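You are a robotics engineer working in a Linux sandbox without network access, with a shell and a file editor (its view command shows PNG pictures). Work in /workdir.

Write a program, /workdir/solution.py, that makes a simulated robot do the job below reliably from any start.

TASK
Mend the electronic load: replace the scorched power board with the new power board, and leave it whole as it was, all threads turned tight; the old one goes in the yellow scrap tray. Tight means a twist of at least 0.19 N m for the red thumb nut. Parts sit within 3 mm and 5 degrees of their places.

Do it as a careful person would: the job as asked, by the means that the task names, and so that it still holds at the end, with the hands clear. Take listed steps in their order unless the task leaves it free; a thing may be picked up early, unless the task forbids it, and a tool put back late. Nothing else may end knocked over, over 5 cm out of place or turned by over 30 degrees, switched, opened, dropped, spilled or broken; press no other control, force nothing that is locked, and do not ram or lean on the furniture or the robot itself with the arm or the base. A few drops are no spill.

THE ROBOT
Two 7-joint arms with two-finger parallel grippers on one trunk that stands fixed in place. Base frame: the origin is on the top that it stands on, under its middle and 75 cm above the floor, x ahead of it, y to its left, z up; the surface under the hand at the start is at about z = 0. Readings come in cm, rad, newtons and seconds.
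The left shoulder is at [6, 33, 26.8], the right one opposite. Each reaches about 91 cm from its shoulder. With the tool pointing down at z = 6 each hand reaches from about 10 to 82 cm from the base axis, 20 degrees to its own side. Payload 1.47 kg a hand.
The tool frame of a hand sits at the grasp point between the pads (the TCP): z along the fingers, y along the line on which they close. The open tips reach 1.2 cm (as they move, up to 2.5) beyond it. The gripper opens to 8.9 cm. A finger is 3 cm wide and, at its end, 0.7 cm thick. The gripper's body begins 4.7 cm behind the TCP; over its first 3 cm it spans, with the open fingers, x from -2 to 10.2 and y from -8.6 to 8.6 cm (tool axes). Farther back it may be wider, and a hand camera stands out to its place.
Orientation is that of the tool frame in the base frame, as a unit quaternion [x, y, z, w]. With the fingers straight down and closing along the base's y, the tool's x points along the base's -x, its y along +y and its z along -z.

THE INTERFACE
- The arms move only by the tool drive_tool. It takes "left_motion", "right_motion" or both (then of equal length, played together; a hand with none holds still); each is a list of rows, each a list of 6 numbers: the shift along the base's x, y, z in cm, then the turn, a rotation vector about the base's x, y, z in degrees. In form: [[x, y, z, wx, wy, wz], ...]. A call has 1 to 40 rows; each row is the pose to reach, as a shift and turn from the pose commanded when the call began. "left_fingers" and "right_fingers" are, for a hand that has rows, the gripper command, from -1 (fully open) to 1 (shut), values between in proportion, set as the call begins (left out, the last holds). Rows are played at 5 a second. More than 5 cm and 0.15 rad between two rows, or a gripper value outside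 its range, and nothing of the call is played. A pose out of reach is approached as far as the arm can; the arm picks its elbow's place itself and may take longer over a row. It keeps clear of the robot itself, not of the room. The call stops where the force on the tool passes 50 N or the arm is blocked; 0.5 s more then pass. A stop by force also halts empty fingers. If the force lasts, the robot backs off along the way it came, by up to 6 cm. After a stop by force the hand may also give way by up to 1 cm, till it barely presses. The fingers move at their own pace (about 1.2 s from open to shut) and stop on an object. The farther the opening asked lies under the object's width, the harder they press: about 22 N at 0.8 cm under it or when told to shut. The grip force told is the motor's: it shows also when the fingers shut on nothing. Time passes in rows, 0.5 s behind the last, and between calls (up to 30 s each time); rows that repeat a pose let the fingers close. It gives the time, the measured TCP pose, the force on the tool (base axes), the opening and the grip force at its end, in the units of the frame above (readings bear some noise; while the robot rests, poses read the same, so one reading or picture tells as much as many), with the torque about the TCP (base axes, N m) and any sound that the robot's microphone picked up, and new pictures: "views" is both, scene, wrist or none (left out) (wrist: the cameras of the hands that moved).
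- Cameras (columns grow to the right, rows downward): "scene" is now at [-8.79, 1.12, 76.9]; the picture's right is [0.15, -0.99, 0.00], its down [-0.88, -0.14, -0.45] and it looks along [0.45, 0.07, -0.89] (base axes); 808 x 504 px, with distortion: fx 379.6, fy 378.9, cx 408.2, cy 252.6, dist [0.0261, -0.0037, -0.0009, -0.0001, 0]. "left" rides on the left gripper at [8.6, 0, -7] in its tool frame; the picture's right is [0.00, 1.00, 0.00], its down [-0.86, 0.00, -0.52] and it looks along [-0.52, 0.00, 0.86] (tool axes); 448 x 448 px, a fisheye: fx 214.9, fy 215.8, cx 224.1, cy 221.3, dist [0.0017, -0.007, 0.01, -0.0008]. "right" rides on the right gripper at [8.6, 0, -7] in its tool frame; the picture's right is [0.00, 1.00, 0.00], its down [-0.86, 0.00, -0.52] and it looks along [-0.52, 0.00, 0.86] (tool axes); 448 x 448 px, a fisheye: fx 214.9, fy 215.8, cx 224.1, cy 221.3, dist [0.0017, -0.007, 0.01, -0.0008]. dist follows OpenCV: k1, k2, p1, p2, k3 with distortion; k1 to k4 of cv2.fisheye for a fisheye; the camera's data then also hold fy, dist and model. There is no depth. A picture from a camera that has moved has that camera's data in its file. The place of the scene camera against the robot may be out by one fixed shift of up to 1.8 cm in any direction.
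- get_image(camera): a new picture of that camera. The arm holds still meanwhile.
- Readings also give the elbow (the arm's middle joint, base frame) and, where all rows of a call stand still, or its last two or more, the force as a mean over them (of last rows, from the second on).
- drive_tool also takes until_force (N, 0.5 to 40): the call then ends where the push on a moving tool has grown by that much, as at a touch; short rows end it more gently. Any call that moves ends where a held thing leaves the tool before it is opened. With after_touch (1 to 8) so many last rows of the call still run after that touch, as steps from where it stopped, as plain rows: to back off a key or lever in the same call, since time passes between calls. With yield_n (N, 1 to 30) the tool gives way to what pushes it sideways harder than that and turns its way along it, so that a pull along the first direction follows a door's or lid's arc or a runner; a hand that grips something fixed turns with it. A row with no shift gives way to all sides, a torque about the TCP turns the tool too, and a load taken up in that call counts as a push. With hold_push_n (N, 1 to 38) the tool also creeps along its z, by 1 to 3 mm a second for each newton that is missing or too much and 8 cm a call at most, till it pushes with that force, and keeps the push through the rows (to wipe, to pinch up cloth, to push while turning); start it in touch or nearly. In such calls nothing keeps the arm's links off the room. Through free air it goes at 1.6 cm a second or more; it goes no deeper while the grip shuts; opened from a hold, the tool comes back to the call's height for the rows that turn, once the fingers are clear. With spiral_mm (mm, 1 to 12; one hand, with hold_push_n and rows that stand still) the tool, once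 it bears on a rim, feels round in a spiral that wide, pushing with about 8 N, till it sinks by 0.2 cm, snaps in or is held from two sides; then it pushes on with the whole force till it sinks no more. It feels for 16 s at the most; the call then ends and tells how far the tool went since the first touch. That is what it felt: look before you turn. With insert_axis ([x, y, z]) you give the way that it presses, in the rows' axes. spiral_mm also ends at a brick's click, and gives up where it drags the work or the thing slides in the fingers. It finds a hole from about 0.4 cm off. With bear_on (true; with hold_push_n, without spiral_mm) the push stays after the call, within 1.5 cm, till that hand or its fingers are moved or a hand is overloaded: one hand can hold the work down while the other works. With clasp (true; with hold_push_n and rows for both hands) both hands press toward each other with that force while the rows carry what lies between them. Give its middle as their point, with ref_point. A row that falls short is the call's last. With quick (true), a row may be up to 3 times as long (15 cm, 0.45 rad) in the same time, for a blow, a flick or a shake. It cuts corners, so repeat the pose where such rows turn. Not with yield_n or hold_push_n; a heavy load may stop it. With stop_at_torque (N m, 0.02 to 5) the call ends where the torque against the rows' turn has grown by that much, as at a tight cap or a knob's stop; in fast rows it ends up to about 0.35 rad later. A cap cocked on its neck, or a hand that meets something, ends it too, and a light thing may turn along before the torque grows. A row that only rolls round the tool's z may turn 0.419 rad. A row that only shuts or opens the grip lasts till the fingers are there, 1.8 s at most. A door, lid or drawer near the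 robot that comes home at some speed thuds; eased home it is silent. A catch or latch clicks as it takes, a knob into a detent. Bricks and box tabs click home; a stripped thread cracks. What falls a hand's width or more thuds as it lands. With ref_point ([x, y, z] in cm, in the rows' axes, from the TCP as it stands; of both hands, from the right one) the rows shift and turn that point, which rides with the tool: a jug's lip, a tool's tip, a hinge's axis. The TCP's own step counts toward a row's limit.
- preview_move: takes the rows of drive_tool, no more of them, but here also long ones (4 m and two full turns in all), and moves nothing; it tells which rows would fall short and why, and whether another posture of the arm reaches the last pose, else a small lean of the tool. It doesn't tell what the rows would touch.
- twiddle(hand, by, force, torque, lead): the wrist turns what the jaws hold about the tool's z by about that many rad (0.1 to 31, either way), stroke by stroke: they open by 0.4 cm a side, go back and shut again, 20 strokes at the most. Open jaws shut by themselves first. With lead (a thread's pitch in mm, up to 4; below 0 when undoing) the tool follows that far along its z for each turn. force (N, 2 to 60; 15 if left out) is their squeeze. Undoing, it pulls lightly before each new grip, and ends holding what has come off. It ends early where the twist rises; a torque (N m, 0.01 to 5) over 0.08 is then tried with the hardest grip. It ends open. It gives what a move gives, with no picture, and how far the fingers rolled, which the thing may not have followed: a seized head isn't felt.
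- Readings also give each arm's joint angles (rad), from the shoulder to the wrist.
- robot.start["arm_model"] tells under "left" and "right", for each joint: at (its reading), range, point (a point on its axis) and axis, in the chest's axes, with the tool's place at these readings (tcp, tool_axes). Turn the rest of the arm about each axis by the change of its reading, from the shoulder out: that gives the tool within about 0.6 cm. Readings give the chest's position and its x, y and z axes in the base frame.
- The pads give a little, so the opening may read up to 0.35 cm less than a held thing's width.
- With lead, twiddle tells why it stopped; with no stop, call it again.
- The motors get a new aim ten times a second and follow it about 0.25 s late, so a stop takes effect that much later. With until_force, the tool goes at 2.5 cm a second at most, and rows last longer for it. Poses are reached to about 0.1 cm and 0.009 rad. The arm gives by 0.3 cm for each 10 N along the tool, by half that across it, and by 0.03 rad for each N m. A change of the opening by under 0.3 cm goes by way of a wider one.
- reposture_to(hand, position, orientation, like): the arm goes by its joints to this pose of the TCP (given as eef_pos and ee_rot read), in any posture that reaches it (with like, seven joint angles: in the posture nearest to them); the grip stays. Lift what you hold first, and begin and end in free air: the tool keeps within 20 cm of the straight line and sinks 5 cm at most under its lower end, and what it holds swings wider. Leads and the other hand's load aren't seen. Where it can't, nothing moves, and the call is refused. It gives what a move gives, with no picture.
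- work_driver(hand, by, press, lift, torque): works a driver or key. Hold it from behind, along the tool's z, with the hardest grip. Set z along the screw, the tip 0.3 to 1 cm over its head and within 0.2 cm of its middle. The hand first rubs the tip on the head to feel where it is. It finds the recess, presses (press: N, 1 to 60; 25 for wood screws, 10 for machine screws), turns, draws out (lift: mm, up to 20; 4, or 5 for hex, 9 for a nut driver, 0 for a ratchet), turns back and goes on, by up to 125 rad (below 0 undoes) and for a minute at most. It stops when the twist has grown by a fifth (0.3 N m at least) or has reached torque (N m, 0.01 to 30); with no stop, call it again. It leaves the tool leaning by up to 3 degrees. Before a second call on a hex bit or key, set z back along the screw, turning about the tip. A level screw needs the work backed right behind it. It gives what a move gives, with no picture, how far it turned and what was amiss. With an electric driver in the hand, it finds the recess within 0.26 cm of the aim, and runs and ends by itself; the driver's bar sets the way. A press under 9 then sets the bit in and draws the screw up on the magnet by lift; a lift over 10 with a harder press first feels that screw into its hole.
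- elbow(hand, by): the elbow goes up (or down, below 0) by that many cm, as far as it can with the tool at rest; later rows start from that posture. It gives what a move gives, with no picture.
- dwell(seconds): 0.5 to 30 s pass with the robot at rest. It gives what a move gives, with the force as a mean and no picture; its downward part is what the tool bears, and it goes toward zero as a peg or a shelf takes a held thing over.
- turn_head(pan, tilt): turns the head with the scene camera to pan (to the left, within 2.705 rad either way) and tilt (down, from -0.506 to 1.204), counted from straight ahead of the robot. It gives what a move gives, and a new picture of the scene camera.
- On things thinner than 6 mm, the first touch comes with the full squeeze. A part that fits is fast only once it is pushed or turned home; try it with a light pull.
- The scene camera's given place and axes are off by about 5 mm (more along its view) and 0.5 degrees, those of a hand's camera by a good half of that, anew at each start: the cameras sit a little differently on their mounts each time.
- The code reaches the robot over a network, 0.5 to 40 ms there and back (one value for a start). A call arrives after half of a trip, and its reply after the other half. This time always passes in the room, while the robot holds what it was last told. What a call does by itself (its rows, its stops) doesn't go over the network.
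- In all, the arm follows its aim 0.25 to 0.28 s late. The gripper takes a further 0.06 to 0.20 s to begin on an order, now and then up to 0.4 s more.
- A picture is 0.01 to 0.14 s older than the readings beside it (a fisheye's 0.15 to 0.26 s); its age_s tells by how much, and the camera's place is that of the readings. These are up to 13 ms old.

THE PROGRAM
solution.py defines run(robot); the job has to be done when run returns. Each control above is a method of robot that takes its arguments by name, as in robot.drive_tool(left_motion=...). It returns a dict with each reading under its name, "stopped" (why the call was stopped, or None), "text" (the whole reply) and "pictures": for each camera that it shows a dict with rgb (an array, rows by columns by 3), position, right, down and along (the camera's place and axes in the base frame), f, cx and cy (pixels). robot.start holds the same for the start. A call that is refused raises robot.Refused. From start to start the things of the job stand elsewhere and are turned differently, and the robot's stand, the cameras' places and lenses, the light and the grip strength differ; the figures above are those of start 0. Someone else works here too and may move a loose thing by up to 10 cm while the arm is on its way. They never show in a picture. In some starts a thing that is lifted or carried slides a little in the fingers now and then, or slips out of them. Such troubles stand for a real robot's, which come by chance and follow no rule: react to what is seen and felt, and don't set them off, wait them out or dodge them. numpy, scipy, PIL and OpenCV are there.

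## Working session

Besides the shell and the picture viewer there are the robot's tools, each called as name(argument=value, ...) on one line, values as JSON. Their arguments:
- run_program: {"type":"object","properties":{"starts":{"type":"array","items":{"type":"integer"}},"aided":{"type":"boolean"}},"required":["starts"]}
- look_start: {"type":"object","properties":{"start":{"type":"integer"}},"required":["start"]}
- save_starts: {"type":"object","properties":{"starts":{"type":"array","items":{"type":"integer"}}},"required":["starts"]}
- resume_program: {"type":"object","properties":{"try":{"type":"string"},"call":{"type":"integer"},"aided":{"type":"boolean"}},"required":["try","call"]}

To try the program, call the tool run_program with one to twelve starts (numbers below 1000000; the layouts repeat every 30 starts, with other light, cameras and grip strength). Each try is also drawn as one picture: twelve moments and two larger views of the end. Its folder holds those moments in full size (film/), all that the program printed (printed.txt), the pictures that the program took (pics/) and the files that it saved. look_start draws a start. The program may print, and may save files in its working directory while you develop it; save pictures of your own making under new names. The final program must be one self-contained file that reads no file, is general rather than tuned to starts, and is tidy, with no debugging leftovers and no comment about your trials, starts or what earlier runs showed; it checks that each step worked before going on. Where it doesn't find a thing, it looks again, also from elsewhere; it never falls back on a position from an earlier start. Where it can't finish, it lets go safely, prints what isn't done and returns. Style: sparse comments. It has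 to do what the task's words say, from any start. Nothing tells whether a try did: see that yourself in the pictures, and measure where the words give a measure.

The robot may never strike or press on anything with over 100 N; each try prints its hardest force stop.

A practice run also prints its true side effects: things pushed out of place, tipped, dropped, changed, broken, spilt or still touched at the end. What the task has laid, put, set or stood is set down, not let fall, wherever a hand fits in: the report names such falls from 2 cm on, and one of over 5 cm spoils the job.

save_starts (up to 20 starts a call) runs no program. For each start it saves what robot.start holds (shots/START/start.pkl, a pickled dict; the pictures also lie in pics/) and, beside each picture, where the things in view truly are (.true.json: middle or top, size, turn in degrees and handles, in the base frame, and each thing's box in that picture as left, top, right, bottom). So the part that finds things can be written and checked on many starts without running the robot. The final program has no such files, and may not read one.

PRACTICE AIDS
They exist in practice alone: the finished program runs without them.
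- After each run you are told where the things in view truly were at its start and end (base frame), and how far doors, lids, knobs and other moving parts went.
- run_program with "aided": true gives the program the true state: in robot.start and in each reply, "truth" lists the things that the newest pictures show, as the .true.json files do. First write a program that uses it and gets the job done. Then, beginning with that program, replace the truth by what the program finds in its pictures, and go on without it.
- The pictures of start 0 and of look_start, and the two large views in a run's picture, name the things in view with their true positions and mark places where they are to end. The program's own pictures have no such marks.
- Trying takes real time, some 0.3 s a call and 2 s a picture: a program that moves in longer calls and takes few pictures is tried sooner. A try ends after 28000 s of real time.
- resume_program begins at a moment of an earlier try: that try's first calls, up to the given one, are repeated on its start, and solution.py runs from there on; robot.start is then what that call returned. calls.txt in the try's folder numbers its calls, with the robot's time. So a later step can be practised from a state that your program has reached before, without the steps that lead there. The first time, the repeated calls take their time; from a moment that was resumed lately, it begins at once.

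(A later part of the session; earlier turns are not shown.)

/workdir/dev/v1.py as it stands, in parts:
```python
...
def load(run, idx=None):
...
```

```bash
cd /workdir && cat dev/rec.py dev/build.py dev/replay.py dev/x.py dev/x_reach.py dev/sheet.py
```

```text
# ---- practice recorder ----
import pickle as _pk, traceback as _tb, time as _time
np.set_printoptions(precision=2, suppress=True, linewidth=200)
JOB, _NOTES, _REC = [], [], []
def note(*a):
    r = _REC[0]
    _NOTES.append('%4d %4d %6.1f ' % (len(r.log), len(r.shots) - 1, r.last['clock']) + ' '.join(str(x) for x in a))
class _Rec:
    def __init__(s, robot):
        s._r = robot; s.start = robot.start; s.Refused = robot.Refused; s.log = []; s.shots = []; s.last = robot.start
    def __getattr__(s, name):
        f = getattr(s._r, name)
        def g(**k):
            try: r = f(**k)
            except s.Refused as e:
                s.log.append((name, k, 'REFUSED ' + str(e))); note('REFUSED', name, e); raise
            lite = {a: b for a, b in r.items() if a not in ('pictures', 'truth', 'text')}
            if name not in ('get_image', 'preview_move'): s.last = r
            s.log.append((name, k, lite if name != 'preview_move' else r['text']))
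            odd = [a for a in lite if a not in s.start and not any(w in a for w in ('mean force', 'joints allow', 'taken', 'stopped in'))]
            if odd and name != 'preview_move': note('ODD', [(a, lite[a]) for a in odd])
            if name == 'get_image':
                j = JOB[0] if JOB else None
                state = j and dict(mount=j.mount, held=j.held and j.held.name, hold=j.hold, poses={t.name: (t.pose, t.seated) for t in (j.load, j.tray, *j.parts)})
                for cam in r['pictures']:
                    s.shots.append((_NOTES[-1][17:] if _NOTES else '', cam, {'pictures': r['pictures'], 'truth': r.get('truth'), 'call': len(s.log), 'state': state}, {a: b for a, b in s.last.items() if a not in ('pictures', 'truth', 'text', 'arm_model')}))
            return r
        return g
    def save(s):
        _pk.dump(s.shots, open('shots.pkl', 'wb')); _pk.dump(({a: b for a, b in s.start.items() if a != 'pictures'}, s.log), open('log.pkl', 'wb'))
        open('notes.txt', 'w').write('\n'.join(_NOTES) + '\n')
_run = run
def run(robot):
    r = _Rec(robot); _REC[:] = [r]
    try: _run(r)
    except Exception:
        note(_tb.format_exc()); print(_tb.format_exc()[-400:])
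    finally: r.save()
import sys, glob, re
dev = len(sys.argv) > 1 and sys.argv[1] == 'dev'
text = ''.join(open(f).read() for f in sorted(glob.glob('/workdir/src/*.py')))
if dev: text += open('/workdir/dev/rec.py').read() + ''.join(open('/workdir/dev/' + f).read() for f in sys.argv[2:])
else: text = ''.join(l for l in text.splitlines(True) if not l.rstrip().endswith('#dev'))
open('/workdir/solution.py', 'w').write(text)
compile(text, 'solution.py', 'exec'); print(len(text.splitlines()), 'lines')
"""usage: exec; job, robot = replay(run, upto) replays recorded replies until call number upto"""
import pickle, glob, sys, time
JOB = []
VERBOSE = [False]
def note(*a):
    if VERBOSE[0]: print(*a)
for f in sorted(glob.glob('/workdir/src/*.py')): exec(compile(open(f).read(), f, 'exec'))
np.set_printoptions(precision=2, suppress=True, linewidth=200)
class Stop(BaseException): pass
class Fake:
    class Refused(Exception): pass
    def __init__(s, run, upto):
        s.start, s.log = pickle.load(open(f'/workdir/runs/{run}/log.pkl', 'rb')); s.i = 0; s.upto = upto
        s.shots = {x[2]['call']: x for x in pickle.load(open(f'/workdir/runs/{run}/shots.pkl', 'rb'))}
    def __getattr__(s, name):
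        def g(**k):
            if s.i >= min(s.upto, len(s.log)): raise Stop
            n, kk, r = s.log[s.i]; s.i += 1
            if n != name: print('DIVERGED', s.i, n, name); raise Stop
            if isinstance(r, str) and r.startswith('REFUSED'): raise s.Refused(r)
            if name == 'preview_move': return {'text': r}
            if name == 'get_image': return {'pictures': s.shots[s.i][2]['pictures']}
            return r
        return g
def replay(name, upto):
    robot = Fake(name, upto)
    try: run(robot)
    except Stop: pass
    return JOB[-1], robot
def showmap(job, name='a.png', extra=()):
    h = job.bench.heights(job.standing())
    im = cv2.applyColorMap(np.uint8(np.sqrt(h / 30) * 255), cv2.COLORMAP_JET); im[job.bench.bare & (h == 0)] = 255
    for pts in extra: im[cells(pts)] = (0, 0, 255)
    im = cv2.resize(np.ascontiguousarray(im[::-1, ::-1]), None, fx=2, fy=2, interpolation=cv2.INTER_NEAREST); cv2.imwrite('/workdir/v/' + name, im); return im
exec(open('/workdir/dev/replay.py').read())
ims = []
for run_ in sorted(glob.glob('/workdir/runs/010*')) + ['/workdir/runs/008_start' + n for n in '173 207 103 255 303 344'.split()]:
    sh = pickle.load(open(run_ + '/shots.pkl', 'rb')); l = sh[0][3]
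    start = pickle.load(open('/workdir/shots/0/start.pkl', 'rb'))
    class R: pass
    r = R(); r.start = start; job = Job(r); job.arm.reply = l
    v = View(sh[0][2]['pictures']['scene']); v.hand = []
    for t in (job.load, job.tray, job.new): job.spot(t, v, WORK, 34)
    job.map_bench(v); job.in_reach = lambda T, above=3: abs(job.arm.attitude(T)[0] - job.arm.middle_yaw(T)) < YAW_RANGE; t0 = time.time(); o = ''
    for p in (*job.nuts, job.fan, *job.spacers, job.sink):
        p.seated = False; job.held = p; job.hold = inv(p.grasp(0, 0)); job.width = p.width(0); sp = job.parking(p); job.held = None
        p.pose = sp; o += ' %s %d' % (sp[:2, 3].round(), heading(sp[:, 0]))
    print(run_[-8:], o, round(time.time() - t0, 1))
    ims.append(cv2.resize(showmap(job)[280:800, 160:800], None, fx=0.7, fy=0.7))
cv2.imwrite('/workdir/v/a.png', np.vstack([np.hstack(ims[i:i + 4]) for i in (0, 4, 8)]))

def _run(robot):
    job = Job(robot); JOB.append(job); arm = job.arm
    arm.go(arm.through([raised(arm.aim, max(0, 37 - arm.aim[2, 3])), pose((34, -22, 37), DOWN)], 3)[1:])
    arm.fold_left(); job.head_view()
    if abs(robot.start['right_eef_pos'][0] - 46.03) > 0.1: return
    arm.go(arm.through([pose((27, 2, 22), DOWN)], 3)[1:])
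    out = {}
    for yaw in (0, -45, -90, -135, -180):
        for x in range(3, 40, 3):
            for y in range(-24, 43, 3):
                if x > 18 and -24 <= y < 24: continue
                out[yaw, x, y] = job.in_reach(flat(x, y, 3.2, yaw) @ pose(axes=DOWN))
    _pk.dump(out, open('reach.pkl', 'wb'))
import sys,pickle,cv2,numpy as np
# sheet.py run out scale cols crop idx...
sh=pickle.load(open(f'/workdir/runs/{sys.argv[1]}/shots.pkl','rb'))
if len(sys.argv)==2:
    print([(i,s[0]) for i,s in enumerate(sh)]); sys.exit()
out,sc,cols=sys.argv[2],float(sys.argv[3]),int(sys.argv[4]); c=list(map(int,sys.argv[5].split(',')))
ims=[]
for i in map(int,sys.argv[6:]):
    tag,cam,r,l=sh[i]
    im=r['pictures'][cam]['rgb'][c[1]:c[3],c[0]:c[2],::-1]
    im=(255*(im/255.)**0.7).astype(np.uint8)
    im=cv2.resize(im,None,fx=sc,fy=sc,interpolation=cv2.INTER_CUBIC)
    cv2.putText(im,f'{i} {tag}',(5,15),0,0.5,(0,255,255),1); ims.append(im)
while len(ims)%cols: ims.append(np.zeros_like(ims[0]))
cv2.imwrite('/workdir/v/'+out,np.vstack([np.hstack(ims[i:i+cols]) for i in range(0,len(ims),cols)]))
```

```bash
cd /workdir && python3 - <<'E'
import pickle
r=pickle.load(open('runs/012_start0/reach.pkl','rb'))
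for yaw in (0,-45,-90,-135,-180):
    print('yaw',yaw)
    print('    '+' '.join('%3d'%y for y in range(42,-25,-3)))
    for x in range(39,2,-3):
        print('%3d '%x+' '.join('  '+({True:'o',False:'.',None:' '}[r.get((yaw,x,y))]) for y in range(42,-25,-3)))
E
python3 dev/build.py dev
```

```text
yaw 0
     42  39  36  33  30  27  24  21  18  15  12   9   6   3   0  -3  -6  -9 -12 -15 -18 -21 -24
 39   .   .   .   .   o   o   o                                                                
 36   .   .   .   .   o   o   o                                                                
 33   .   .   .   o   o   o   o                                                                
 30   .   .   .   .   .   o   o                                                                
 27   .   .   .   .   .   o   o                                                                
 24   .   .   .   .   .   .   o                                                                
 21   .   .   .   .   .   .   o                                                                
 18   .   .   .   .   .   .   .   o   o   o   o   o   o   o   o   o   o   o   o   o   o   .   .
 15   .   .   .   .   .   .   .   .   o   o   o   o   o   o   o   o   o   o   o   o   .   .   .
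 12   .   .   .   .   .   .   .   .   o   o   o   o   o   o   .   o   o   o   o   o   .   .   .
  9   .   .   .   .   .   .   .   .   .   o   o   o   o   .   .   .   o   o   o   .   .   .   .
  6   .   .   .   .   .   .   .   .   .   o   o   o   .   .   .   .   .   o   o   .   .   .   .
  3   .   .   .   .   .   .   .   .   .   o   o   .   .   .   .   .   .   .   o   .   .   .   .
yaw -45
     42  39  36  33  30  27  24  21  18  15  12   9   6   3   0  -3  -6  -9 -12 -15 -18 -21 -24
 39   .   .   .   .   o   o   o                                                                
 36   .   .   .   .   o   o   o                                                                
 33   .   .   .   o   o   o   o                                                                
 30   .   .   .   o   o   o   o                                                                
 27   .   .   .   .   .   .   .                                                                
 24   .   .   .   .   .   .   .                                                                
 21   .   .   .   .   .   .   .                                                                
 18   .   .   .   .   .   .   .   .   o   o   o   o   o   o   o   o   o   o   o   o   o   .   .
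 15   .   .   .   .   .   .   .   .   .   o   o   o   o   o   o   o   o   o   o   o   o   .   .
 12   .   .   .   .   .   .   .   .   .   o   o   o   o   o   o   o   o   o   o   .   .   .   .
  9   .   .   .   .   .   .   .   .   o   o   o   o   .   .   .   o   .   .   o   .   .   .   .
  6   .   .   .   .   .   .   .   .   o   o   o   .   .   .   .   .   .   .   o   .   .   .   .
  3   .   .   .   .   .   .   .   .   o   o   o   .   .   .   .   .   .   .   o   .   .   .   .
yaw -90
     42  39  36  33  30  27  24  21  18  15  12   9   6   3   0  -3  -6  -9 -12 -15 -18 -21 -24
 39   .   .   .   .   o   o   o                                                                
 36   .   .   .   .   o   o   o                                                                
 33   .   .   .   o   o   o   o                                                                
 30   .   .   .   o   o   o   o                                                                
 27   .   .   .   .   o   o   o                                                                
 24   .   .   .   .   .   o   o                                                                
 21   .   .   .   .   .   .   o                                                                
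 18   .   .   .   .   .   .   .   .   o   o   o   o   o   o   o   o   o   o   o   o   o   .   .
 15   .   .   .   .   .   .   .   .   .   o   o   o   o   o   o   o   o   o   o   o   o   .   .
 12   .   .   .   .   .   .   .   .   .   o   o   o   o   o   o   o   o   o   o   .   .   .   .
  9   .   .   .   .   .   .   .   .   .   o   o   o   o   .   .   .   o   o   o   .   .   .   .
  6   .   .   .   .   .   .   .   .   .   o   o   o   .   .   .   .   .   o   o   .   .   .   .
  3   .   .   .   .   .   .   .   .   .   o   o   o   .   .   .   .   .   .   o   .   .   .   .
yaw -135
     42  39  36  33  30  27  24  21  18  15  12   9   6   3   0  -3  -6  -9 -12 -15 -18 -21 -24
 39   .   .   .   .   o   o   o                                                                
 36   .   .   .   .   o   o   o                                                                
 33   .   .   .   o   o   o   o                                                                
 30   .   .   .   o   o   o   o                                                                
 27   .   .   .   o   o   o   o                                                                
 24   .   .   .   .   .   .   o                                                                
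 21   .   .   .   .   .   .   .                                                                
 18   .   .   .   .   .   .   .   o   o   o   o   o   o   o   o   o   o   o   o   o   o   .   .
 15   .   .   .   .   .   .   .   .   o   o   o   o   o   o   o   o   o   o   o   o   .   .   .
 12   .   .   .   .   .   .   .   .   o   o   o   o   o   o   o   o   o   o   o   .   .   .   .
  9   .   .   .   .   .   .   .   .   o   o   o   o   o   o   .   .   .   o   o   .   .   .   .
  6   .   .   .   .   .   .   .   .   o   o   o   o   o   .   .   .   .   .   o   .   .   .   .
  3   .   .   .   .   .   .   .   .   o   o   o   o   .   .   .   .   .   .   o   .   .   .   .
yaw -180
     42  39  36  33  30  27  24  21  18  15  12   9   6   3   0  -3  -6  -9 -12 -15 -18 -21 -24
 39   .   .   .   .   o   o   o                                                                
 36   .   .   .   .   o   o   o                                                                
 33   .   .   .   o   o   o   o                                                                
 30   .   .   .   o   o   o   o                                                                
 27   .   .   .   o   o   o   o                                                                
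 24   .   .   .   .   .   o   o                                                                
 21   .   .   .   .   .   .   o                                                                
 18   .   .   .   .   .   .   .   o   o   o   o   o   o   o   o   o   o   o   o   o   .   .   .
 15   .   .   .   .   .   .   .   .   o   o   o   o   o   o   o   o   o   o   o   o   o   .   .
 12   .   .   .   .   .   .   .   .   o   o   o   o   o   o   o   o   o   o   o   .   .   .   .
  9   .   .   .   .   .   .   .   .   o   o   o   o   o   o   o   o   o   o   o   .   .   .   .
  6   .   .   .   .   .   .   .   .   .   o   o   o   .   .   .   .   .   o   o   .   .   .   .
  3   .   .   .   .   .   .   .   .   .   o   o   .   .   .   .   .   .   .   o   .   .   .   .
1476 lines
```

run_program(starts=[30,31], aided=true)

```text
start 30: the program did not end by itself; ended at 8681 s after 8619 calls; force stops 0; side effects: ld nut1 is still touched; picture: runs/013_start30/film.png
truly, at the start (base frame, cm): new power board middle [15.1, 5.9, 0.9], turned 93.0 degrees; heat sink middle [37.4, 19.0, 6.5], turned -90.0 degrees; cooling fan middle [37.4, 19.0, 9.0], turned -90.0 degrees; white spacer middle [37.4, 13.4, 6.9], turned -90.0 degrees; red thumb nut middle [37.4, 24.6, 9.4], turned -90.0 degrees; red thumb nut middle [37.4, 13.4, 9.4], turned -90.0 degrees; scorched power board middle [36.0, 19.0, 5.5], turned -90.0 degrees; scrap top [43.0, 4.0, 0.4], turned -90.0 degrees; orange cube relay middle [40.5, -8.9, 2.9], turned -90.0 degrees; round buzzer middle [45.5, -8.9, 1.9], turned -90.0 degrees; yellow scrap tray middle [43.0, 4.0, 1.4], turned -90.0 degrees; red driver module middle [35.5, -8.9, 2.1], turned -90.0 degrees; purple driver module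 middle [45.5, -14.1, 2.1], turned -90.0 degrees; electronic load leaflet middle [62.6, 16.8, 13.3], turned -85.0 degrees; three-way terminal middle [40.5, -14.1, 2.1], turned -90.0 degrees; blue cube relay middle [30.5, -8.9, 2.9], turned -90.0 degrees
truly, at the end (base frame, cm): new power board middle [36.5, 18.8, 5.5], turned -94.0 degrees; heat sink middle [38.0, 18.7, 6.5], turned -94.0 degrees; cooling fan middle [38.0, 18.7, 9.0], turned -95.0 degrees; red thumb nut middle [38.4, 24.3, 9.4], turned 6.0 degrees; red thumb nut middle [37.5, 13.1, 9.4], turned 7.0 degrees; scorched power board middle [44.1, 4.0, 1.3], turned -90.0 degrees; scrap top [43.0, 4.0, 0.4], turned -90.0 degrees; electronic load middle [36.6, 18.8, 4.6], turned -94.0 degrees; yellow scrap tray middle [43.0, 4.0, 1.4], turned -90.0 degrees; orange cube relay middle [40.5, -8.9, 2.9], turned -90.0 degrees; red driver module middle [35.5, -8.9, 2.1], turned -90.0 degrees; blue cube relay middle [30.5, -8.9, 2.9], turned -90.0 degrees; electronic load leaflet middle [62.6, 16.8, 13.3], turned -85.0 degrees; round buzzer middle [45.5, -8.9, 1.9], turned -90.0 degrees; blue cube relay middle [25.5, -8.9, 2.9], turned -90.0 degrees; foam pad middle [35.5, -11.5, 0.8], turned -90.0 degrees
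left nut: the left nut does not get tight
left nut: the left nut does not get tight
left nut: the left nut does not get tight
left nut: the left nut does not get tight
left nut: the left nut does not get tight
right nut: the right nut does not get tight

start 31: the program ran to its end; ended at 230 s after 150 calls; force stops 0; side effects: none; picture: runs/013_start31/film.png
truly, at the start (base frame, cm): new power board middle [20.8, 24.5, 0.9], turned 56.0 degrees; heat sink middle [37.4, 19.0, 6.5], turned -90.0 degrees; cooling fan middle [37.4, 19.0, 9.0], turned -90.0 degrees; red thumb nut middle [37.4, 24.6, 9.4], turned -90.0 degrees; red thumb nut middle [37.4, 13.4, 9.4], turned -90.0 degrees; scorched power board middle [36.0, 19.0, 5.5], turned -90.0 degrees; scrap top [43.0, 4.0, 0.4], turned -90.0 degrees; yellow scrap tray middle [43.0, 4.0, 1.4], turned -90.0 degrees; orange cube relay middle [40.5, -8.9, 2.9], turned -90.0 degrees; red driver module middle [35.5, -8.9, 2.1], turned -90.0 degrees; blue cube relay middle [30.5, -8.9, 2.9], turned -90.0 degrees; electronic load middle [36.0, 19.0, 4.6], turned -90.0 degrees; round buzzer middle [45.5, -8.9, 1.9], turned -90.0 degrees; blue cube relay middle [25.5, -8.9, 2.9], turned -90.0 degrees; three-way terminal middle [40.5, -14.1, 2.1], turned -90.0 degrees; foam pad middle [35.5, -11.5, 0.8], turned -90.0 degrees
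truly, at the end (base frame, cm): new power board middle [20.8, 24.5, 0.9], turned 56.0 degrees; heat sink middle [37.4, 19.0, 6.5], turned -90.0 degrees; cooling fan middle [37.4, 19.0, 9.0], turned -90.0 degrees; white spacer middle [37.4, 13.4, 6.9], turned -90.0 degrees; red thumb nut middle [35.4, 3.4, 1.0], turned 174.0 degrees; red thumb nut middle [37.4, 13.4, 9.4], turned -90.0 degrees; scorched power board middle [36.0, 19.0, 5.5], turned -90.0 degrees; scrap top [43.0, 4.0, 0.4], turned -90.0 degrees; blue cube relay middle [30.5, -8.9, 2.9], turned -90.0 degrees; blue cube relay middle [25.5, -8.9, 2.9], turned -90.0 degrees; yellow flat fuse middle [30.5, -14.1, 2.1], turned -90.0 degrees; red driver module middle [35.5, -8.9, 2.1], turned -90.0 degrees; two-way terminal middle [25.5, -14.1, 2.1], turned -90.0 degrees; four-way terminal middle [35.5, -14.1, 2.1], turned -90.0 degrees; orange cube relay middle [40.5, -8.9, 2.9], turned -90.0 degrees; foam pad middle [35.5, -11.5, 0.8], turned -90.0 degrees
left nut: it slipped out of the fingers
left nut: it slipped out of the fingers
left nut: the left nut is out of reach
left nut: the left nut is out of reach
left nut: the left nut is out of reach
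left nut: the left nut is out of reach
Stopped: gave up on the left nut. Not done: take off the left nut, take off the right nut, take off the fan, take off the left spacer, take off the right spacer, take off the heat sink, put the scorched board in the tray, fit the new board, fit the heat sink, fit the left spacer, fit the right spacer, fit the fan, screw on the left nut, screw on the right nut.
```

```bash
cd /workdir && ls runs/013_start30 runs/013_start31 && grep -v " go \[" runs/013_start31/notes.txt | cut -c1-260
```

```text
runs/013_start30:
calls.txt
film
film.png
pics
printed.txt
solution.py

runs/013_start31:
calls.txt
film
film.png
log.pkl
notes.txt
pics
printed.txt
shots.pkl
solution.py
   6    0   15.5 spot load [0.74 0.6  0.34 0.35 0.6  0.72] [35.57 19.57 -0.  ] 1.0 False
   6    0   15.5 spot scrap tray [0.65 0.65 0.79 0.8  0.42 0.57] [42.53  4.87 -0.  ] -179.7 False
   6    0   15.5 spot new board [0.84 0.83 0.36 0.28 0.32 0.84] [20.64 24.94 -0.  ] 145.6 False
   8    0   15.5 travel 0 22 top 37.0
  10    1   29.7 cal view 0.8
  12    1   29.7 travel 0 5 top 15.5
  14    2   32.5 cal view 0.77
  16    2   32.5 travel 0 8 top 15.5
  18    3   35.7 cal view 0.8
  20    3   35.7 travel 0 6 top 15.5
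  22    4   38.7 cal view 0.83
  24    4   38.7 travel 0 7 top 15.5
  26    5   41.6 cal view 0.79
  28    5   41.6 travel 0 7 top 15.5
  30    6   44.9 cal view 0.83
  30    6   44.9 cal [-0.17  0.16  0.36] [-0.37  0.03  0.14] [35.98 19.05  0.  ] -0.3259986400178474 [0.78 0.76 0.79 0.83 0.79 0.81]
  30    6   44.9 STEP take off the left nut
  31    6   44.9 arc left nut [   0.   -136.26   31.74]
  31    6   44.9 grasp left nut -136 0
  32    6   44.9 travel 0 7 top 15.5
  34    7   49.6 spot load [0.84] [35.95 19.11  0.  ] -0.3 0.07
  37    7   54.0 have left nut [ 0.   -0.06 -0.03]
  43    7   63.2 have left nut [-0.05 -0.09  0.03]
  49    7   72.8 have left nut [ 0.04 -0.07 -0.06]
  55    7   82.0 have left nut [ 0.04 -0.1  -0.06]
  61    7   91.4 have left nut [-0.02 -0.07  0.05]
  67    7  101.5 have left nut [-0.03 -0.08  0.01]
  73    7  111.0 have left nut [ 0.07 -0.06  0.01]
  79    7  121.1 have left nut [-0.03 -0.07  0.01]
  85    7  131.4 have left nut [-0.05 -0.06  0.03]
  91    7  140.8 have left nut [-0.01 -0.05 -0.06]
  97    7  149.8 have left nut [ 0.03 -0.09  0.04]
 103    7  159.3 have left nut [ 0.06 -0.07 -0.08]
 109    7  168.5 have left nut [ 0.06 -0.06 -0.03]
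 111    7  172.1 free 9.158333347179742
 116    7  173.3 travel 0 21 top 14.6
 117    7  179.1 TROUBLE left nut it slipped out of the fingers
 119    7  182.5 hunt left nut
 121    7  182.5 travel 0 7 top 14.0
 123    8  185.8 spot left nut [0.16 0.76 0.41 0.   0.28 0.65] [31.31  6.59 -0.  ] -0.9 1.05
 124    8  185.8 grasp left nut 90 0
 125    8  185.8 travel 0 37 top 14.0
 128    9  196.2 spot left nut [1.03] [31.33  6.61 -0.  ] -0.6 0.04
 131    9  200.6 have left nut [ 0.01  0.04 -0.01]
 136    9  201.7 travel 0 39 top 9.0
 137    9  205.9 TROUBLE left nut it slipped out of the fingers
 139    9  209.3 hunt left nut
 141    9  209.3 travel 0 24 top 14.0
 144   10  216.6 spot left nut [0.08 0.63 0.33 0.   0.   0.  ] [35.01  3.76 -0.  ] 4.1 4.49
 144   10  216.6 TROUBLE left nut the left nut is out of reach
 145   10  219.7 TROUBLE left nut the left nut is out of reach
 146   10  222.2 TROUBLE left nut the left nut is out of reach
 147   10  224.7 TROUBLE left nut the left nut is out of reach
 149   10  227.2 travel 0 9 top 26.0
```

View /workdir/runs/013_start30/film.png

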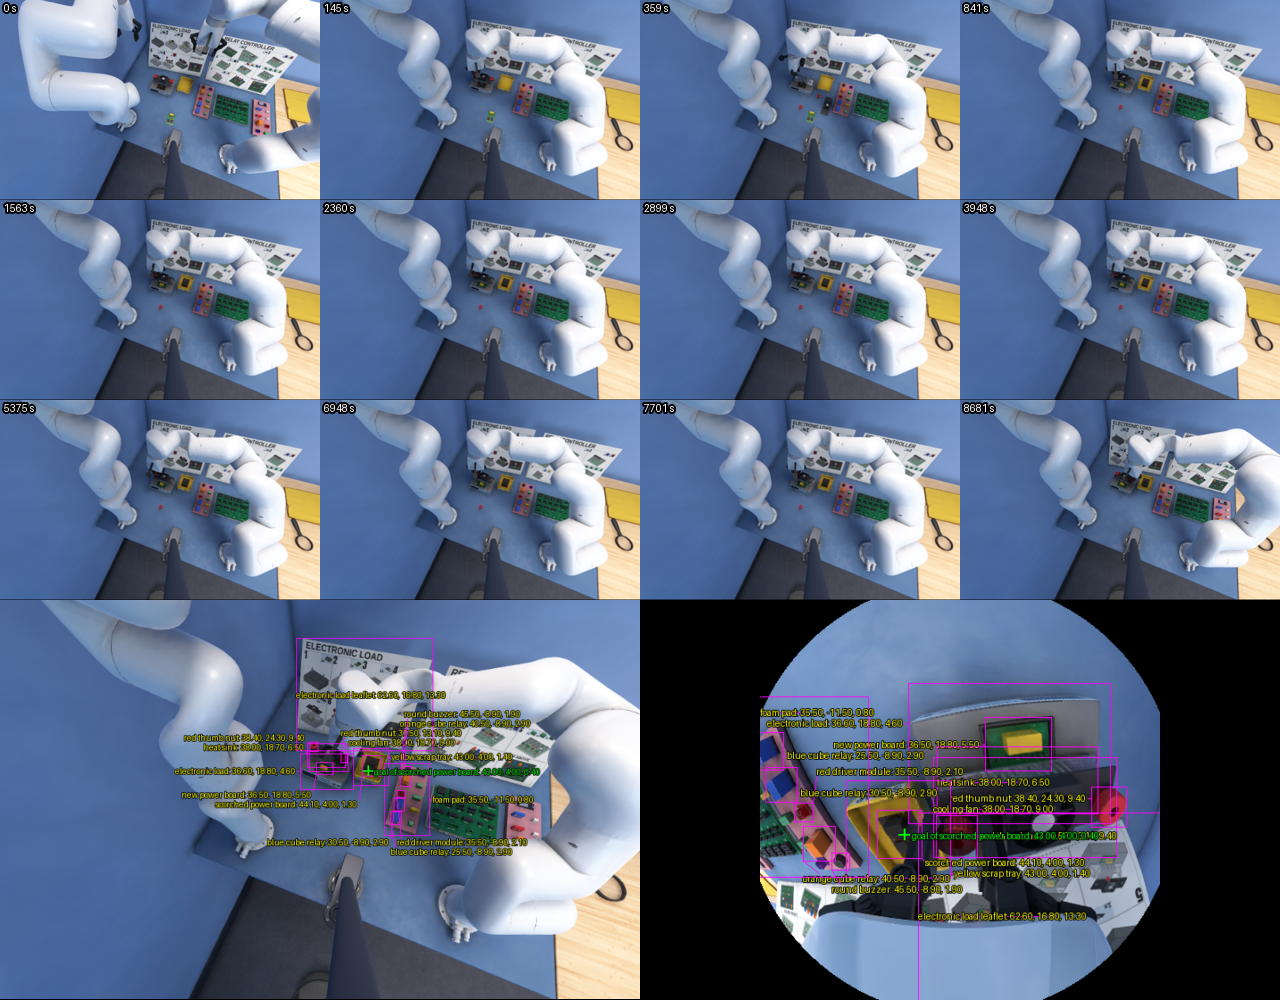

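```bash
cd /workdir && cat runs/013_start30/printed.txt | head -20; wc -l runs/013_start30/calls.txt; sed -n 1,5p runs/013_start30/calls.txt | cut -c1-300; ls runs/013_start30/pics | wc -l; ls runs/013_start30/pics | head -100 | tr '\n' ' '; ls -la --time-style=full-iso runs/013_start30 runs/013_start31 | cut -c1-120
```

```text
left nut: the left nut does not get tight
left nut: the left nut does not get tight
left nut: the left nut does not get tight
left nut: the left nut does not get tight
left nut: the left nut does not get tight
right nut: the right nut does not get tight
8619 runs/013_start30/calls.txt
1 3.5 s drive_tool
2 5.4 s drive_tool
3 11.4 s drive_tool
4 13.5 s reposture_to
5 14.5 s turn_head
118
000_left.json 000_left.png 000_right.json 000_right.png 000_scene.json 000_scene.png 007_scene.json 007_scene.png 008_scene.json 008_scene.png 014_right.json 014_right.png 018_right.json 018_right.png 023_right.json 023_right.png 027_right.json 027_right.png 032_right.json 032_right.png 036_right.json 036_right.png 041_right.json 041_right.png 1169_right.json 1169_right.png 143_right.json 143_right.png 150_right.json 150_right.png 155_right.json 155_right.png 2481_right.json 2481_right.png 248_right.json 248_right.png 254_right.json 254_right.png 258_right.json 258_right.png 269_right.json 269_right.png 275_right.json 275_right.png 282_right.json 282_right.png 291_right.json 291_right.png 298_right.json 298_right.png 304_right.json 304_right.png 314_right.json 314_right.png 320_right.json 320_right.png 326_right.json 326_right.png 335_right.json 335_right.png 341_right.json 341_right.png 346_right.json 346_right.png 355_right.json 355_right.png 361_right.json 361_right.png 368_right.json 368_right.png 377_right.json 377_right.png 383_right.json 383_right.png 389_right.json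 389_right.png 3951_right.json 3951_right.png 397_right.json 397_right.png 403_right.json 403_right.png 411_right.json 411_right.png 419_right.json 419_right.png 429_right.json 429_right.png 435_right.json 435_right.png 443_right.json 443_right.png 451_right.json 451_right.png 459_right.json 459_right.png 464_right.json 464_right.png 472_right.json 472_right.png runs/013_start30:
total 1676
drwxr-xr-x  4 agent agent    4096 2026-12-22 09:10:37.126653109 +0000 .
drwxr-xr-x 38 agent agent    4096 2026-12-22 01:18:53.001677625 +0000 ..
-rw-r--r--  1 agent agent  187882 1970-01-01 00:00:00.000000000 +0000 calls.txt
drwxr-xr-x  2 agent agent    4096 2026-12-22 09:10:35.802653063 +0000 film
-rw-r--r--  1 agent agent 1430779 1970-01-01 00:00:00.000000000 +0000 film.png
drwxr-xr-x  2 agent agent    4096 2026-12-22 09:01:04.360986895 +0000 pics
-rw-r--r--  1 agent agent     254 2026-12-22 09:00:57.294633125 +0000 printed.txt
-rw-r--r--  1 agent agent   71712 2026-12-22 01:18:53.010648911 +0000 solution.py

runs/013_start31:
total 8860
drwxr-xr-x  4 agent agent    4096 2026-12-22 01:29:30.681699602 +0000 .
drwxr-xr-x 38 agent agent    4096 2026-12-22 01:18:53.001677625 +0000 ..
-rw-r--r--  1 agent agent    3323 1970-01-01 00:00:00.000000000 +0000 calls.txt
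drwxr-xr-x  2 agent agent    4096 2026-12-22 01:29:30.641699601 +0000 film
-rw-r--r--  1 agent agent 1479075 1970-01-01 00:00:00.000000000 +0000 film.png
-rw-r--r--  1 agent agent  186801 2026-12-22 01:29:03.876417845 +0000 log.pkl
-rw-r--r--  1 agent agent    5152 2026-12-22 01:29:03.879056869 +0000 notes.txt
drwxr-xr-x  2 agent agent    4096 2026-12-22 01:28:39.520035361 +0000 pics
-rw-r--r--  1 agent agent     599 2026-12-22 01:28:55.081698376 +0000 printed.txt
-rw-r--r--  1 agent agent 7293882 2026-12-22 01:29:03.869698678 +0000 shots.pkl
-rw-r--r--  1 agent agent   71712 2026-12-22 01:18:52.633409915 +0000 solution.py
```

```bash
cd /workdir && awk '{print $4}' runs/013_start30/calls.txt | head -1000 | uniq -c | tail -n +60 | awk '{printf "%s×%s ", $1, substr($2,1,5)}' | cut -c1-2500; echo; grep get_image runs/013_start30/calls.txt | awk '{printf "%s@%s ", $1,$2}'; echo; for f in runs/00[1-6]*/printed.txt; do echo "$f $(wc -l < $f)"; done; grep -l -i "torque\|twist" runs/*/printed.txt
```

```text
3×drive 1×get_i 4×drive 3×previ 1×drive 1×get_i 5×drive 1×get_i 2×previ 3×drive 1×get_i 4×drive 2×previ 1×drive 1×get_i 5×drive 1×get_i 3×previ 1×drive 1×get_i 4×drive 2×previ 1×drive 1×get_i 5×drive 1×get_i 3×previ 2×drive 1×get_i 4×drive 2×previ 2×drive 1×get_i 5×drive 1×get_i 3×previ 1×drive 1×get_i 4×drive 2×previ 1×drive 1×get_i 5×drive 1×get_i 3×previ 3×drive 1×get_i 4×drive 2×previ 1×drive 1×get_i 2×drive 1×dwell 1×drive 1×dwell 4×drive 1×get_i 3×previ 1×drive 1×get_i 4×drive 2×previ 1×drive 1×get_i 2×drive 1×dwell 4×drive 1×get_i 3×previ 3×drive 1×get_i 3×previ 1×drive 1×get_i 4×drive 2×previ 1×drive 1×get_i 5×drive 1×get_i 4×previ 3×drive 1×get_i 4×drive 2×previ 1×drive 1×get_i 69×drive 2×dwell 1×drive 2×dwell 1×drive 2×dwell 1×drive 2×dwell 1×drive 2×dwell 1×drive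 2×dwell 1×drive 2×dwell 1×drive 2×dwell 1×drive 2×dwell 1×drive 2×dwell 1×drive 2×dwell 1×drive 2×dwell 1×drive 2×dwell 1×drive 2×dwell 10×drive 2×dwell 1×drive 2×dwell 1×drive 2×dwell 1×drive 2×dwell 1×drive 2×dwell 1×drive 2×dwell 1×drive 2×dwell 1×drive 2×dwell 1×drive 2×dwell 1×drive 2×dwell 1×drive 2×dwell 1×drive 2×dwell 1×drive 2×dwell 1×drive 2×dwell 10×drive 2×dwell 1×drive 2×dwell 1×drive 8×dwell 1×drive 2×dwell 1×drive 2×dwell 1×drive 2×dwell 1×drive 2×dwell 1×drive 2×dwell 1×drive 2×dwell 1×drive 2×dwell 1×drive 2×dwell 1×drive 2×dwell 1×drive 2×dwell 1×drive 2×dwell 10×drive 2×dwell 1×drive 2×dwell 1×drive 2×dwell 1×drive 2×dwell 1×drive 2×dwell 1×drive 2×dwell 1×drive 2×dwell 1×drive 2×dwell 1×drive 2×dwell 1×drive 2×dwell 1×drive 2×dwell 1×drive 2×dwell 1×drive 2×dwell 1×drive 2×dwell 10×drive 2×dwell 1×drive 2×dwell 1×drive 2×dwell 1×drive 2×dwell 1×drive 2×dwell 1×drive 2×dwell 1×drive 2×dwell 1×drive 2×dwell 1×drive 2×dwell 1×drive 2×dwell 1×drive 2×dwell 1×drive 2×dwell 1×drive 2×dwell 1×drive 2×dwell 10×drive 2×dwell 1×drive 2×dwell 1×drive 2×dwell 1×drive 2×dwell 1×drive 2×dwell 1×drive 2×dwell 1×drive 2×dwell 1×drive 2×dwell 1×drive 2×dwell 1×drive 2×dwell 1×drive 2×dwell 1×drive 2×dwell 1×drive 2×dwell 1×drive 2×dwell 10×drive 2×dwell 1×drive 2×dwell 1×drive 2×dwell 1×drive 2×dwell 1×drive 2×dwell 1×drive 2×dwell 1×drive 2×dwell 1×drive 2×dwell 1×drive 2×dwell 1×drive 2×dwell 1×drive 2×dwell 1×drive 2×dwell 1×drive 2×dwell 1×drive 2×dwell 10×drive 2×dwell 1×drive 2×dwell 1×drive 2×dwell 1×drive 2×dwell 1×drive 2×dwell 1×drive 2×dwell 1×drive 2×dwell 1×drive 2×dwell 1×drive 2×dwell 1×drive 2×dwell 1×drive 2×dwell 1×drive 2×dwell 1×drive 2×dwell 1×drive 8×dwell 10×d

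6@14.6 10@28.6 14@31.2 18@34.6 22@37.8 26@40.7 30@43.8 34@48.5 118@179.6 124@188.9 128@195.1 212@319.4 218@328.9 222@332.9 232@345.3 238@354.1 244@361.3 253@374.3 259@383.2 265@390.1 274@402.4 280@411.7 286@419.2 294@431.5 300@440.5 305@443.8 313@454.4 319@464.4 325@470.9 334@484.6 340@492.8 345@496.2 353@506.7 359@517.2 366@523.8 374@535.4 384@549.6 389@556.8 397@567.6 405@580.0 412@585.4 417@589.1 425@601.4 431@610.0 439@617.0 447@628.1 1107@1308.6 2406@2573.4 3867@3992.6 5502@5593.0 7071@7129.9 7845@7889.4 7851@7893.4 7859@7903.9 8495@8559.0 
runs/003_start0/printed.txt 39
runs/004_start0/printed.txt 88
runs/005_start0/printed.txt 167
runs/006_start0/printed.txt 99
runs/003_start0/printed.txt
runs/004_start0/printed.txt
runs/005_start0/printed.txt
runs/007_start26/printed.txt
```

```bash
cd /workdir && cat dev/e5.py dev/e6.py; sed -n 60,104p dev/e4.py; cat runs/013_start30/pics/1169_right.json | head -c 600
```

```text
np.set_printoptions(precision=3, suppress=True, linewidth=170)
def run(robot):
    x = X(robot); h = 'right'
    K = Kin(robot.start, 'left')
    q = np.array([1.57, 0, -1.57, 0.6, 0, 2.3, 2.7])
    p, R, _, _ = K.fk(q)
    c = x.pos(h); x.move([c[0], c[1], 37], None, h); x.move([34, -22, 37], down(0), h, step=4.5)
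    x.call('reposture_to', hand='left', position=list(p), orientation=list(Rot.from_matrix(R).as_quat()), like=list(q))
    robot.tag = 'scene'; r = robot.turn_head(pan=0.35, tilt=1.12)
    tr = {t['name']: t for t in r['truth']}
    L = np.array(tr['cooling fan']['centre'][:2])
    st = dict(yaw=0.0)
    def go(p, yaw, lean=0, hold=2):
        n = int(abs(yaw - st['yaw']) // 150) + 1; p0 = x.pos(h); y0 = st['yaw']
        for i in range(1, n + 1):
            x.move(p0 + (np.array(p) - p0) * i / n, down(y0 + (yaw - y0) * i / n, lean), h, step=4, hold=hold if i == n else 0)
        st['yaw'] = yaw
        e = np.linalg.norm(x.pos(h) - p)
        if e > 0.4: print('short', p, yaw, lean, round(e, 2))
    def look(tag):
        robot.tag = tag; robot.get_image(camera=h)
    go([L[0] - 12, L[1] - 12, 32], 0, 0, 0)
    go([L[0] - 2, L[1] - 2, 24], 0); look('high')
    for yaw, off, z in ((0, 1, 14), (-90, 2, 14), (-180, 3, 16), (-270, 2, 14), (-225, -2, 19), (-135, 0, 14.5), (-45, -3, 18), (30, 4, 17)):
        d = rz(yaw) @ [off, 0, 0]
        if np.hypot(L[0] + d[0] - 6, L[1] + d[1] + 33) > 68: d = d * 0
        go([L[0] + d[0], L[1] + d[1], z], yaw); look(f'cal {yaw}')
    go([L[0], L[1], 20], 0, 0, 0)
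    for name in ('scrap', 'new power board'):
        t = tr.get(name)
        if t is None: print('no', name); continue
        c = np.array(t.get('centre', t.get('top'))[:2])
        go([max(c[0], 14), min(c[1], 22), 18], -60 if c[0] < 22 else 0); look(name)
    if tr['new power board']['centre'][1] < 6 and tr['new power board']['centre'][0] < 16:
        go([30, 0, 12], 0); robot.tag = 'prec'
        rng = np.random.default_rng(0)
        for rep in range(3):
            for mag in (0.02, 0.04, 0.07, 0.15, 0.4, 1.0):
                for i in range(4):
                    a = rng.uniform(0, 6.28)
                    x.call('drive_tool', right_motion=[[mag * math.cos(a), mag * math.sin(a), 0, 0, 0, 0]] * (1 + rep))
        robot.tag = 'desc'
        for n, dz in ((1, .15), (3, .15), (8, .15), (20, .15), (3, 1.0)):
            for i in range(4):
                a = rng.uniform(0, 6.28)
                x.call('drive_tool', right_motion=[[math.cos(a) * .3, math.sin(a) * .3, 0, 0, 0, 0]])
                x.call('drive_tool', right_motion=[[0, 0, -dz * (j + 1), 0, 0, 0] for j in range(n)], until_force=4)
                x.call('drive_tool', right_motion=[[0, 0, dz * n, 0, 0, 0]])
def run(robot):
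    for pan, tilt in ((0.6, 0.2), (1.5, 0.3), (2.5, 0.4), (2.5, 1.1), (1.4, 1.0), (-0.6, 0.2)):
        robot.tag = f'{pan} {tilt}'; robot.turn_head(pan=pan, tilt=tilt)
        probe(p[2] - above - 0.4, 5, 0.2); S('fit ' + name); look('fit ' + name, name)
        x.grip(opening(w), h); x.move([p[0], p[1], 14], None, h, hold=2); look('fitted ' + name, name)
    for yaw in (0, -90, -180):
        over([37.4, 19], yaw, 16); look('cal', 'fan')
    x.move([30, -12, 30], down(0), h); x.shot('scene', 'scene')
    N = [[33, 7], [33, 2]]; SP = [[33, -2.5], [28, -2.5]]; FAN = [25.5, 22]; SINK = [26, 7]
    for k, y in enumerate((24.6, 13.4)):
        unscrew([37.4, y, 11.6]); setdown(N[k], 0, 3.2, 'nut', 4)
    pick([37.4, 19, 10.95], 0, 6.6, 'fan', 13.5); setdown(FAN, 0, 2.85, 'fan', 6.6)
    for k, y in enumerate((24.6, 13.4)):
        pick([37.4, y, 9.1], -90, 3.5, 'spacer', 13.5); setdown(SP[k], 0, 3.4, 'spacer', 3.5)
    pick([37.4, 19, 8.1], 0, 7.6, 'sink', 13); setdown(SINK, 0, 2.9, 'sink', 7.6)
    for yaw in (-180, -90, 0):
        over([36, 19], yaw, 13); look('bare', 'scorched')
    pick([33.5, 19, 7.75], 0, 4, 'scorched', 11); setdown([40.5, 4], 0, 3.5, 'scorched', 4)
    for yaw in (-180, -90, 0):
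        over([36, 19], yaw, 13); look('empty', 'load')
    a = T0['yaw'] - 90
    c = np.array(T0['centre'][:2]) + 2.5 * np.array([math.cos(math.radians(a)), math.sin(math.radians(a))])
    yaw = (a + 180 + 290) % 360 - 290
    for yy in (0, yaw / 2): over(c, yy, 14); look('new', 'new')
    pick([*c, 3.15], yaw, 4, 'new', 6); over([26, 19], yaw / 2); fit([33.5, 19, 7.75], 0, 'new', 4, 9)
    pick([*SINK, 2.9], 0, 7.6, 'sink', 6); fit([37.4, 19, 8.1], 0, 'sink', 7.6, 12.6)
    for k, y in enumerate((24.6, 13.4)):
        pick([*SP[k], 3.4], 0, 3.5, 'spacer', 6); fit([37.4, y, 9.1], -90, 'spacer', 3.5, 13.1)
    pick([*FAN, 2.85], 0, 6.6, 'fan', 6); fit([37.4, 19, 10.95], 0, 'fan', 6.6, 12.6)
    for k, y in enumerate((24.6, 13.4)):
        pick([*N[k], 3.2], 0, 4, 'nut', 6)
        P = np.array([37.4, y, 13.0])
        over(P, 55); go(P, down(55), hold=2); look('above nut', 'nut')
        probe(-1.2, 4); S('touch'); look('touch nut', 'nut')
        for s in range(20):
            r = roll(-175, -0.08, stop_at_torque=0.15); S('in %d %s' % (s, r['stopped']))
            if s < 3 or r['stopped']: look('in', 'nut')
            if r['stopped']: break
            z = x.pos(h)[2]
            if s < 3:
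                r = probe(0.45, 3); print('pull', r['stopped'])
            x.grip(opening(3.6), h); roll(175); go(np.array([37.4, y, z]), down(55)); x.grip(1, h)
        for i in range(8):
            x.call('drive_tool', right_motion=[[0, 0, 0, 0, 0, -2]] * 3); S('tighten')
            if abs(x.last['right_ft_torque'][2]) > 0.28: break
        look('tight', 'nut')
        x.grip(opening(4), h); x.move([37.4, y, 16], None, h)
    look('end', 'load')
{"position": [29.74, 19.72, 21.68], "right": [-0.5253, 0.8509, 0.0014], "down": [0.7268, 0.448, 0.5206], "along": [0.4424, 0.2745, -0.8537], "f": 214.9, "cx": 224.1, "cy": 221.3, "fy": 215.8, "dist": [0.0017, -0.007, 0.01, -0.0008], "model": "fisheye", "age_s": 0.215}
```

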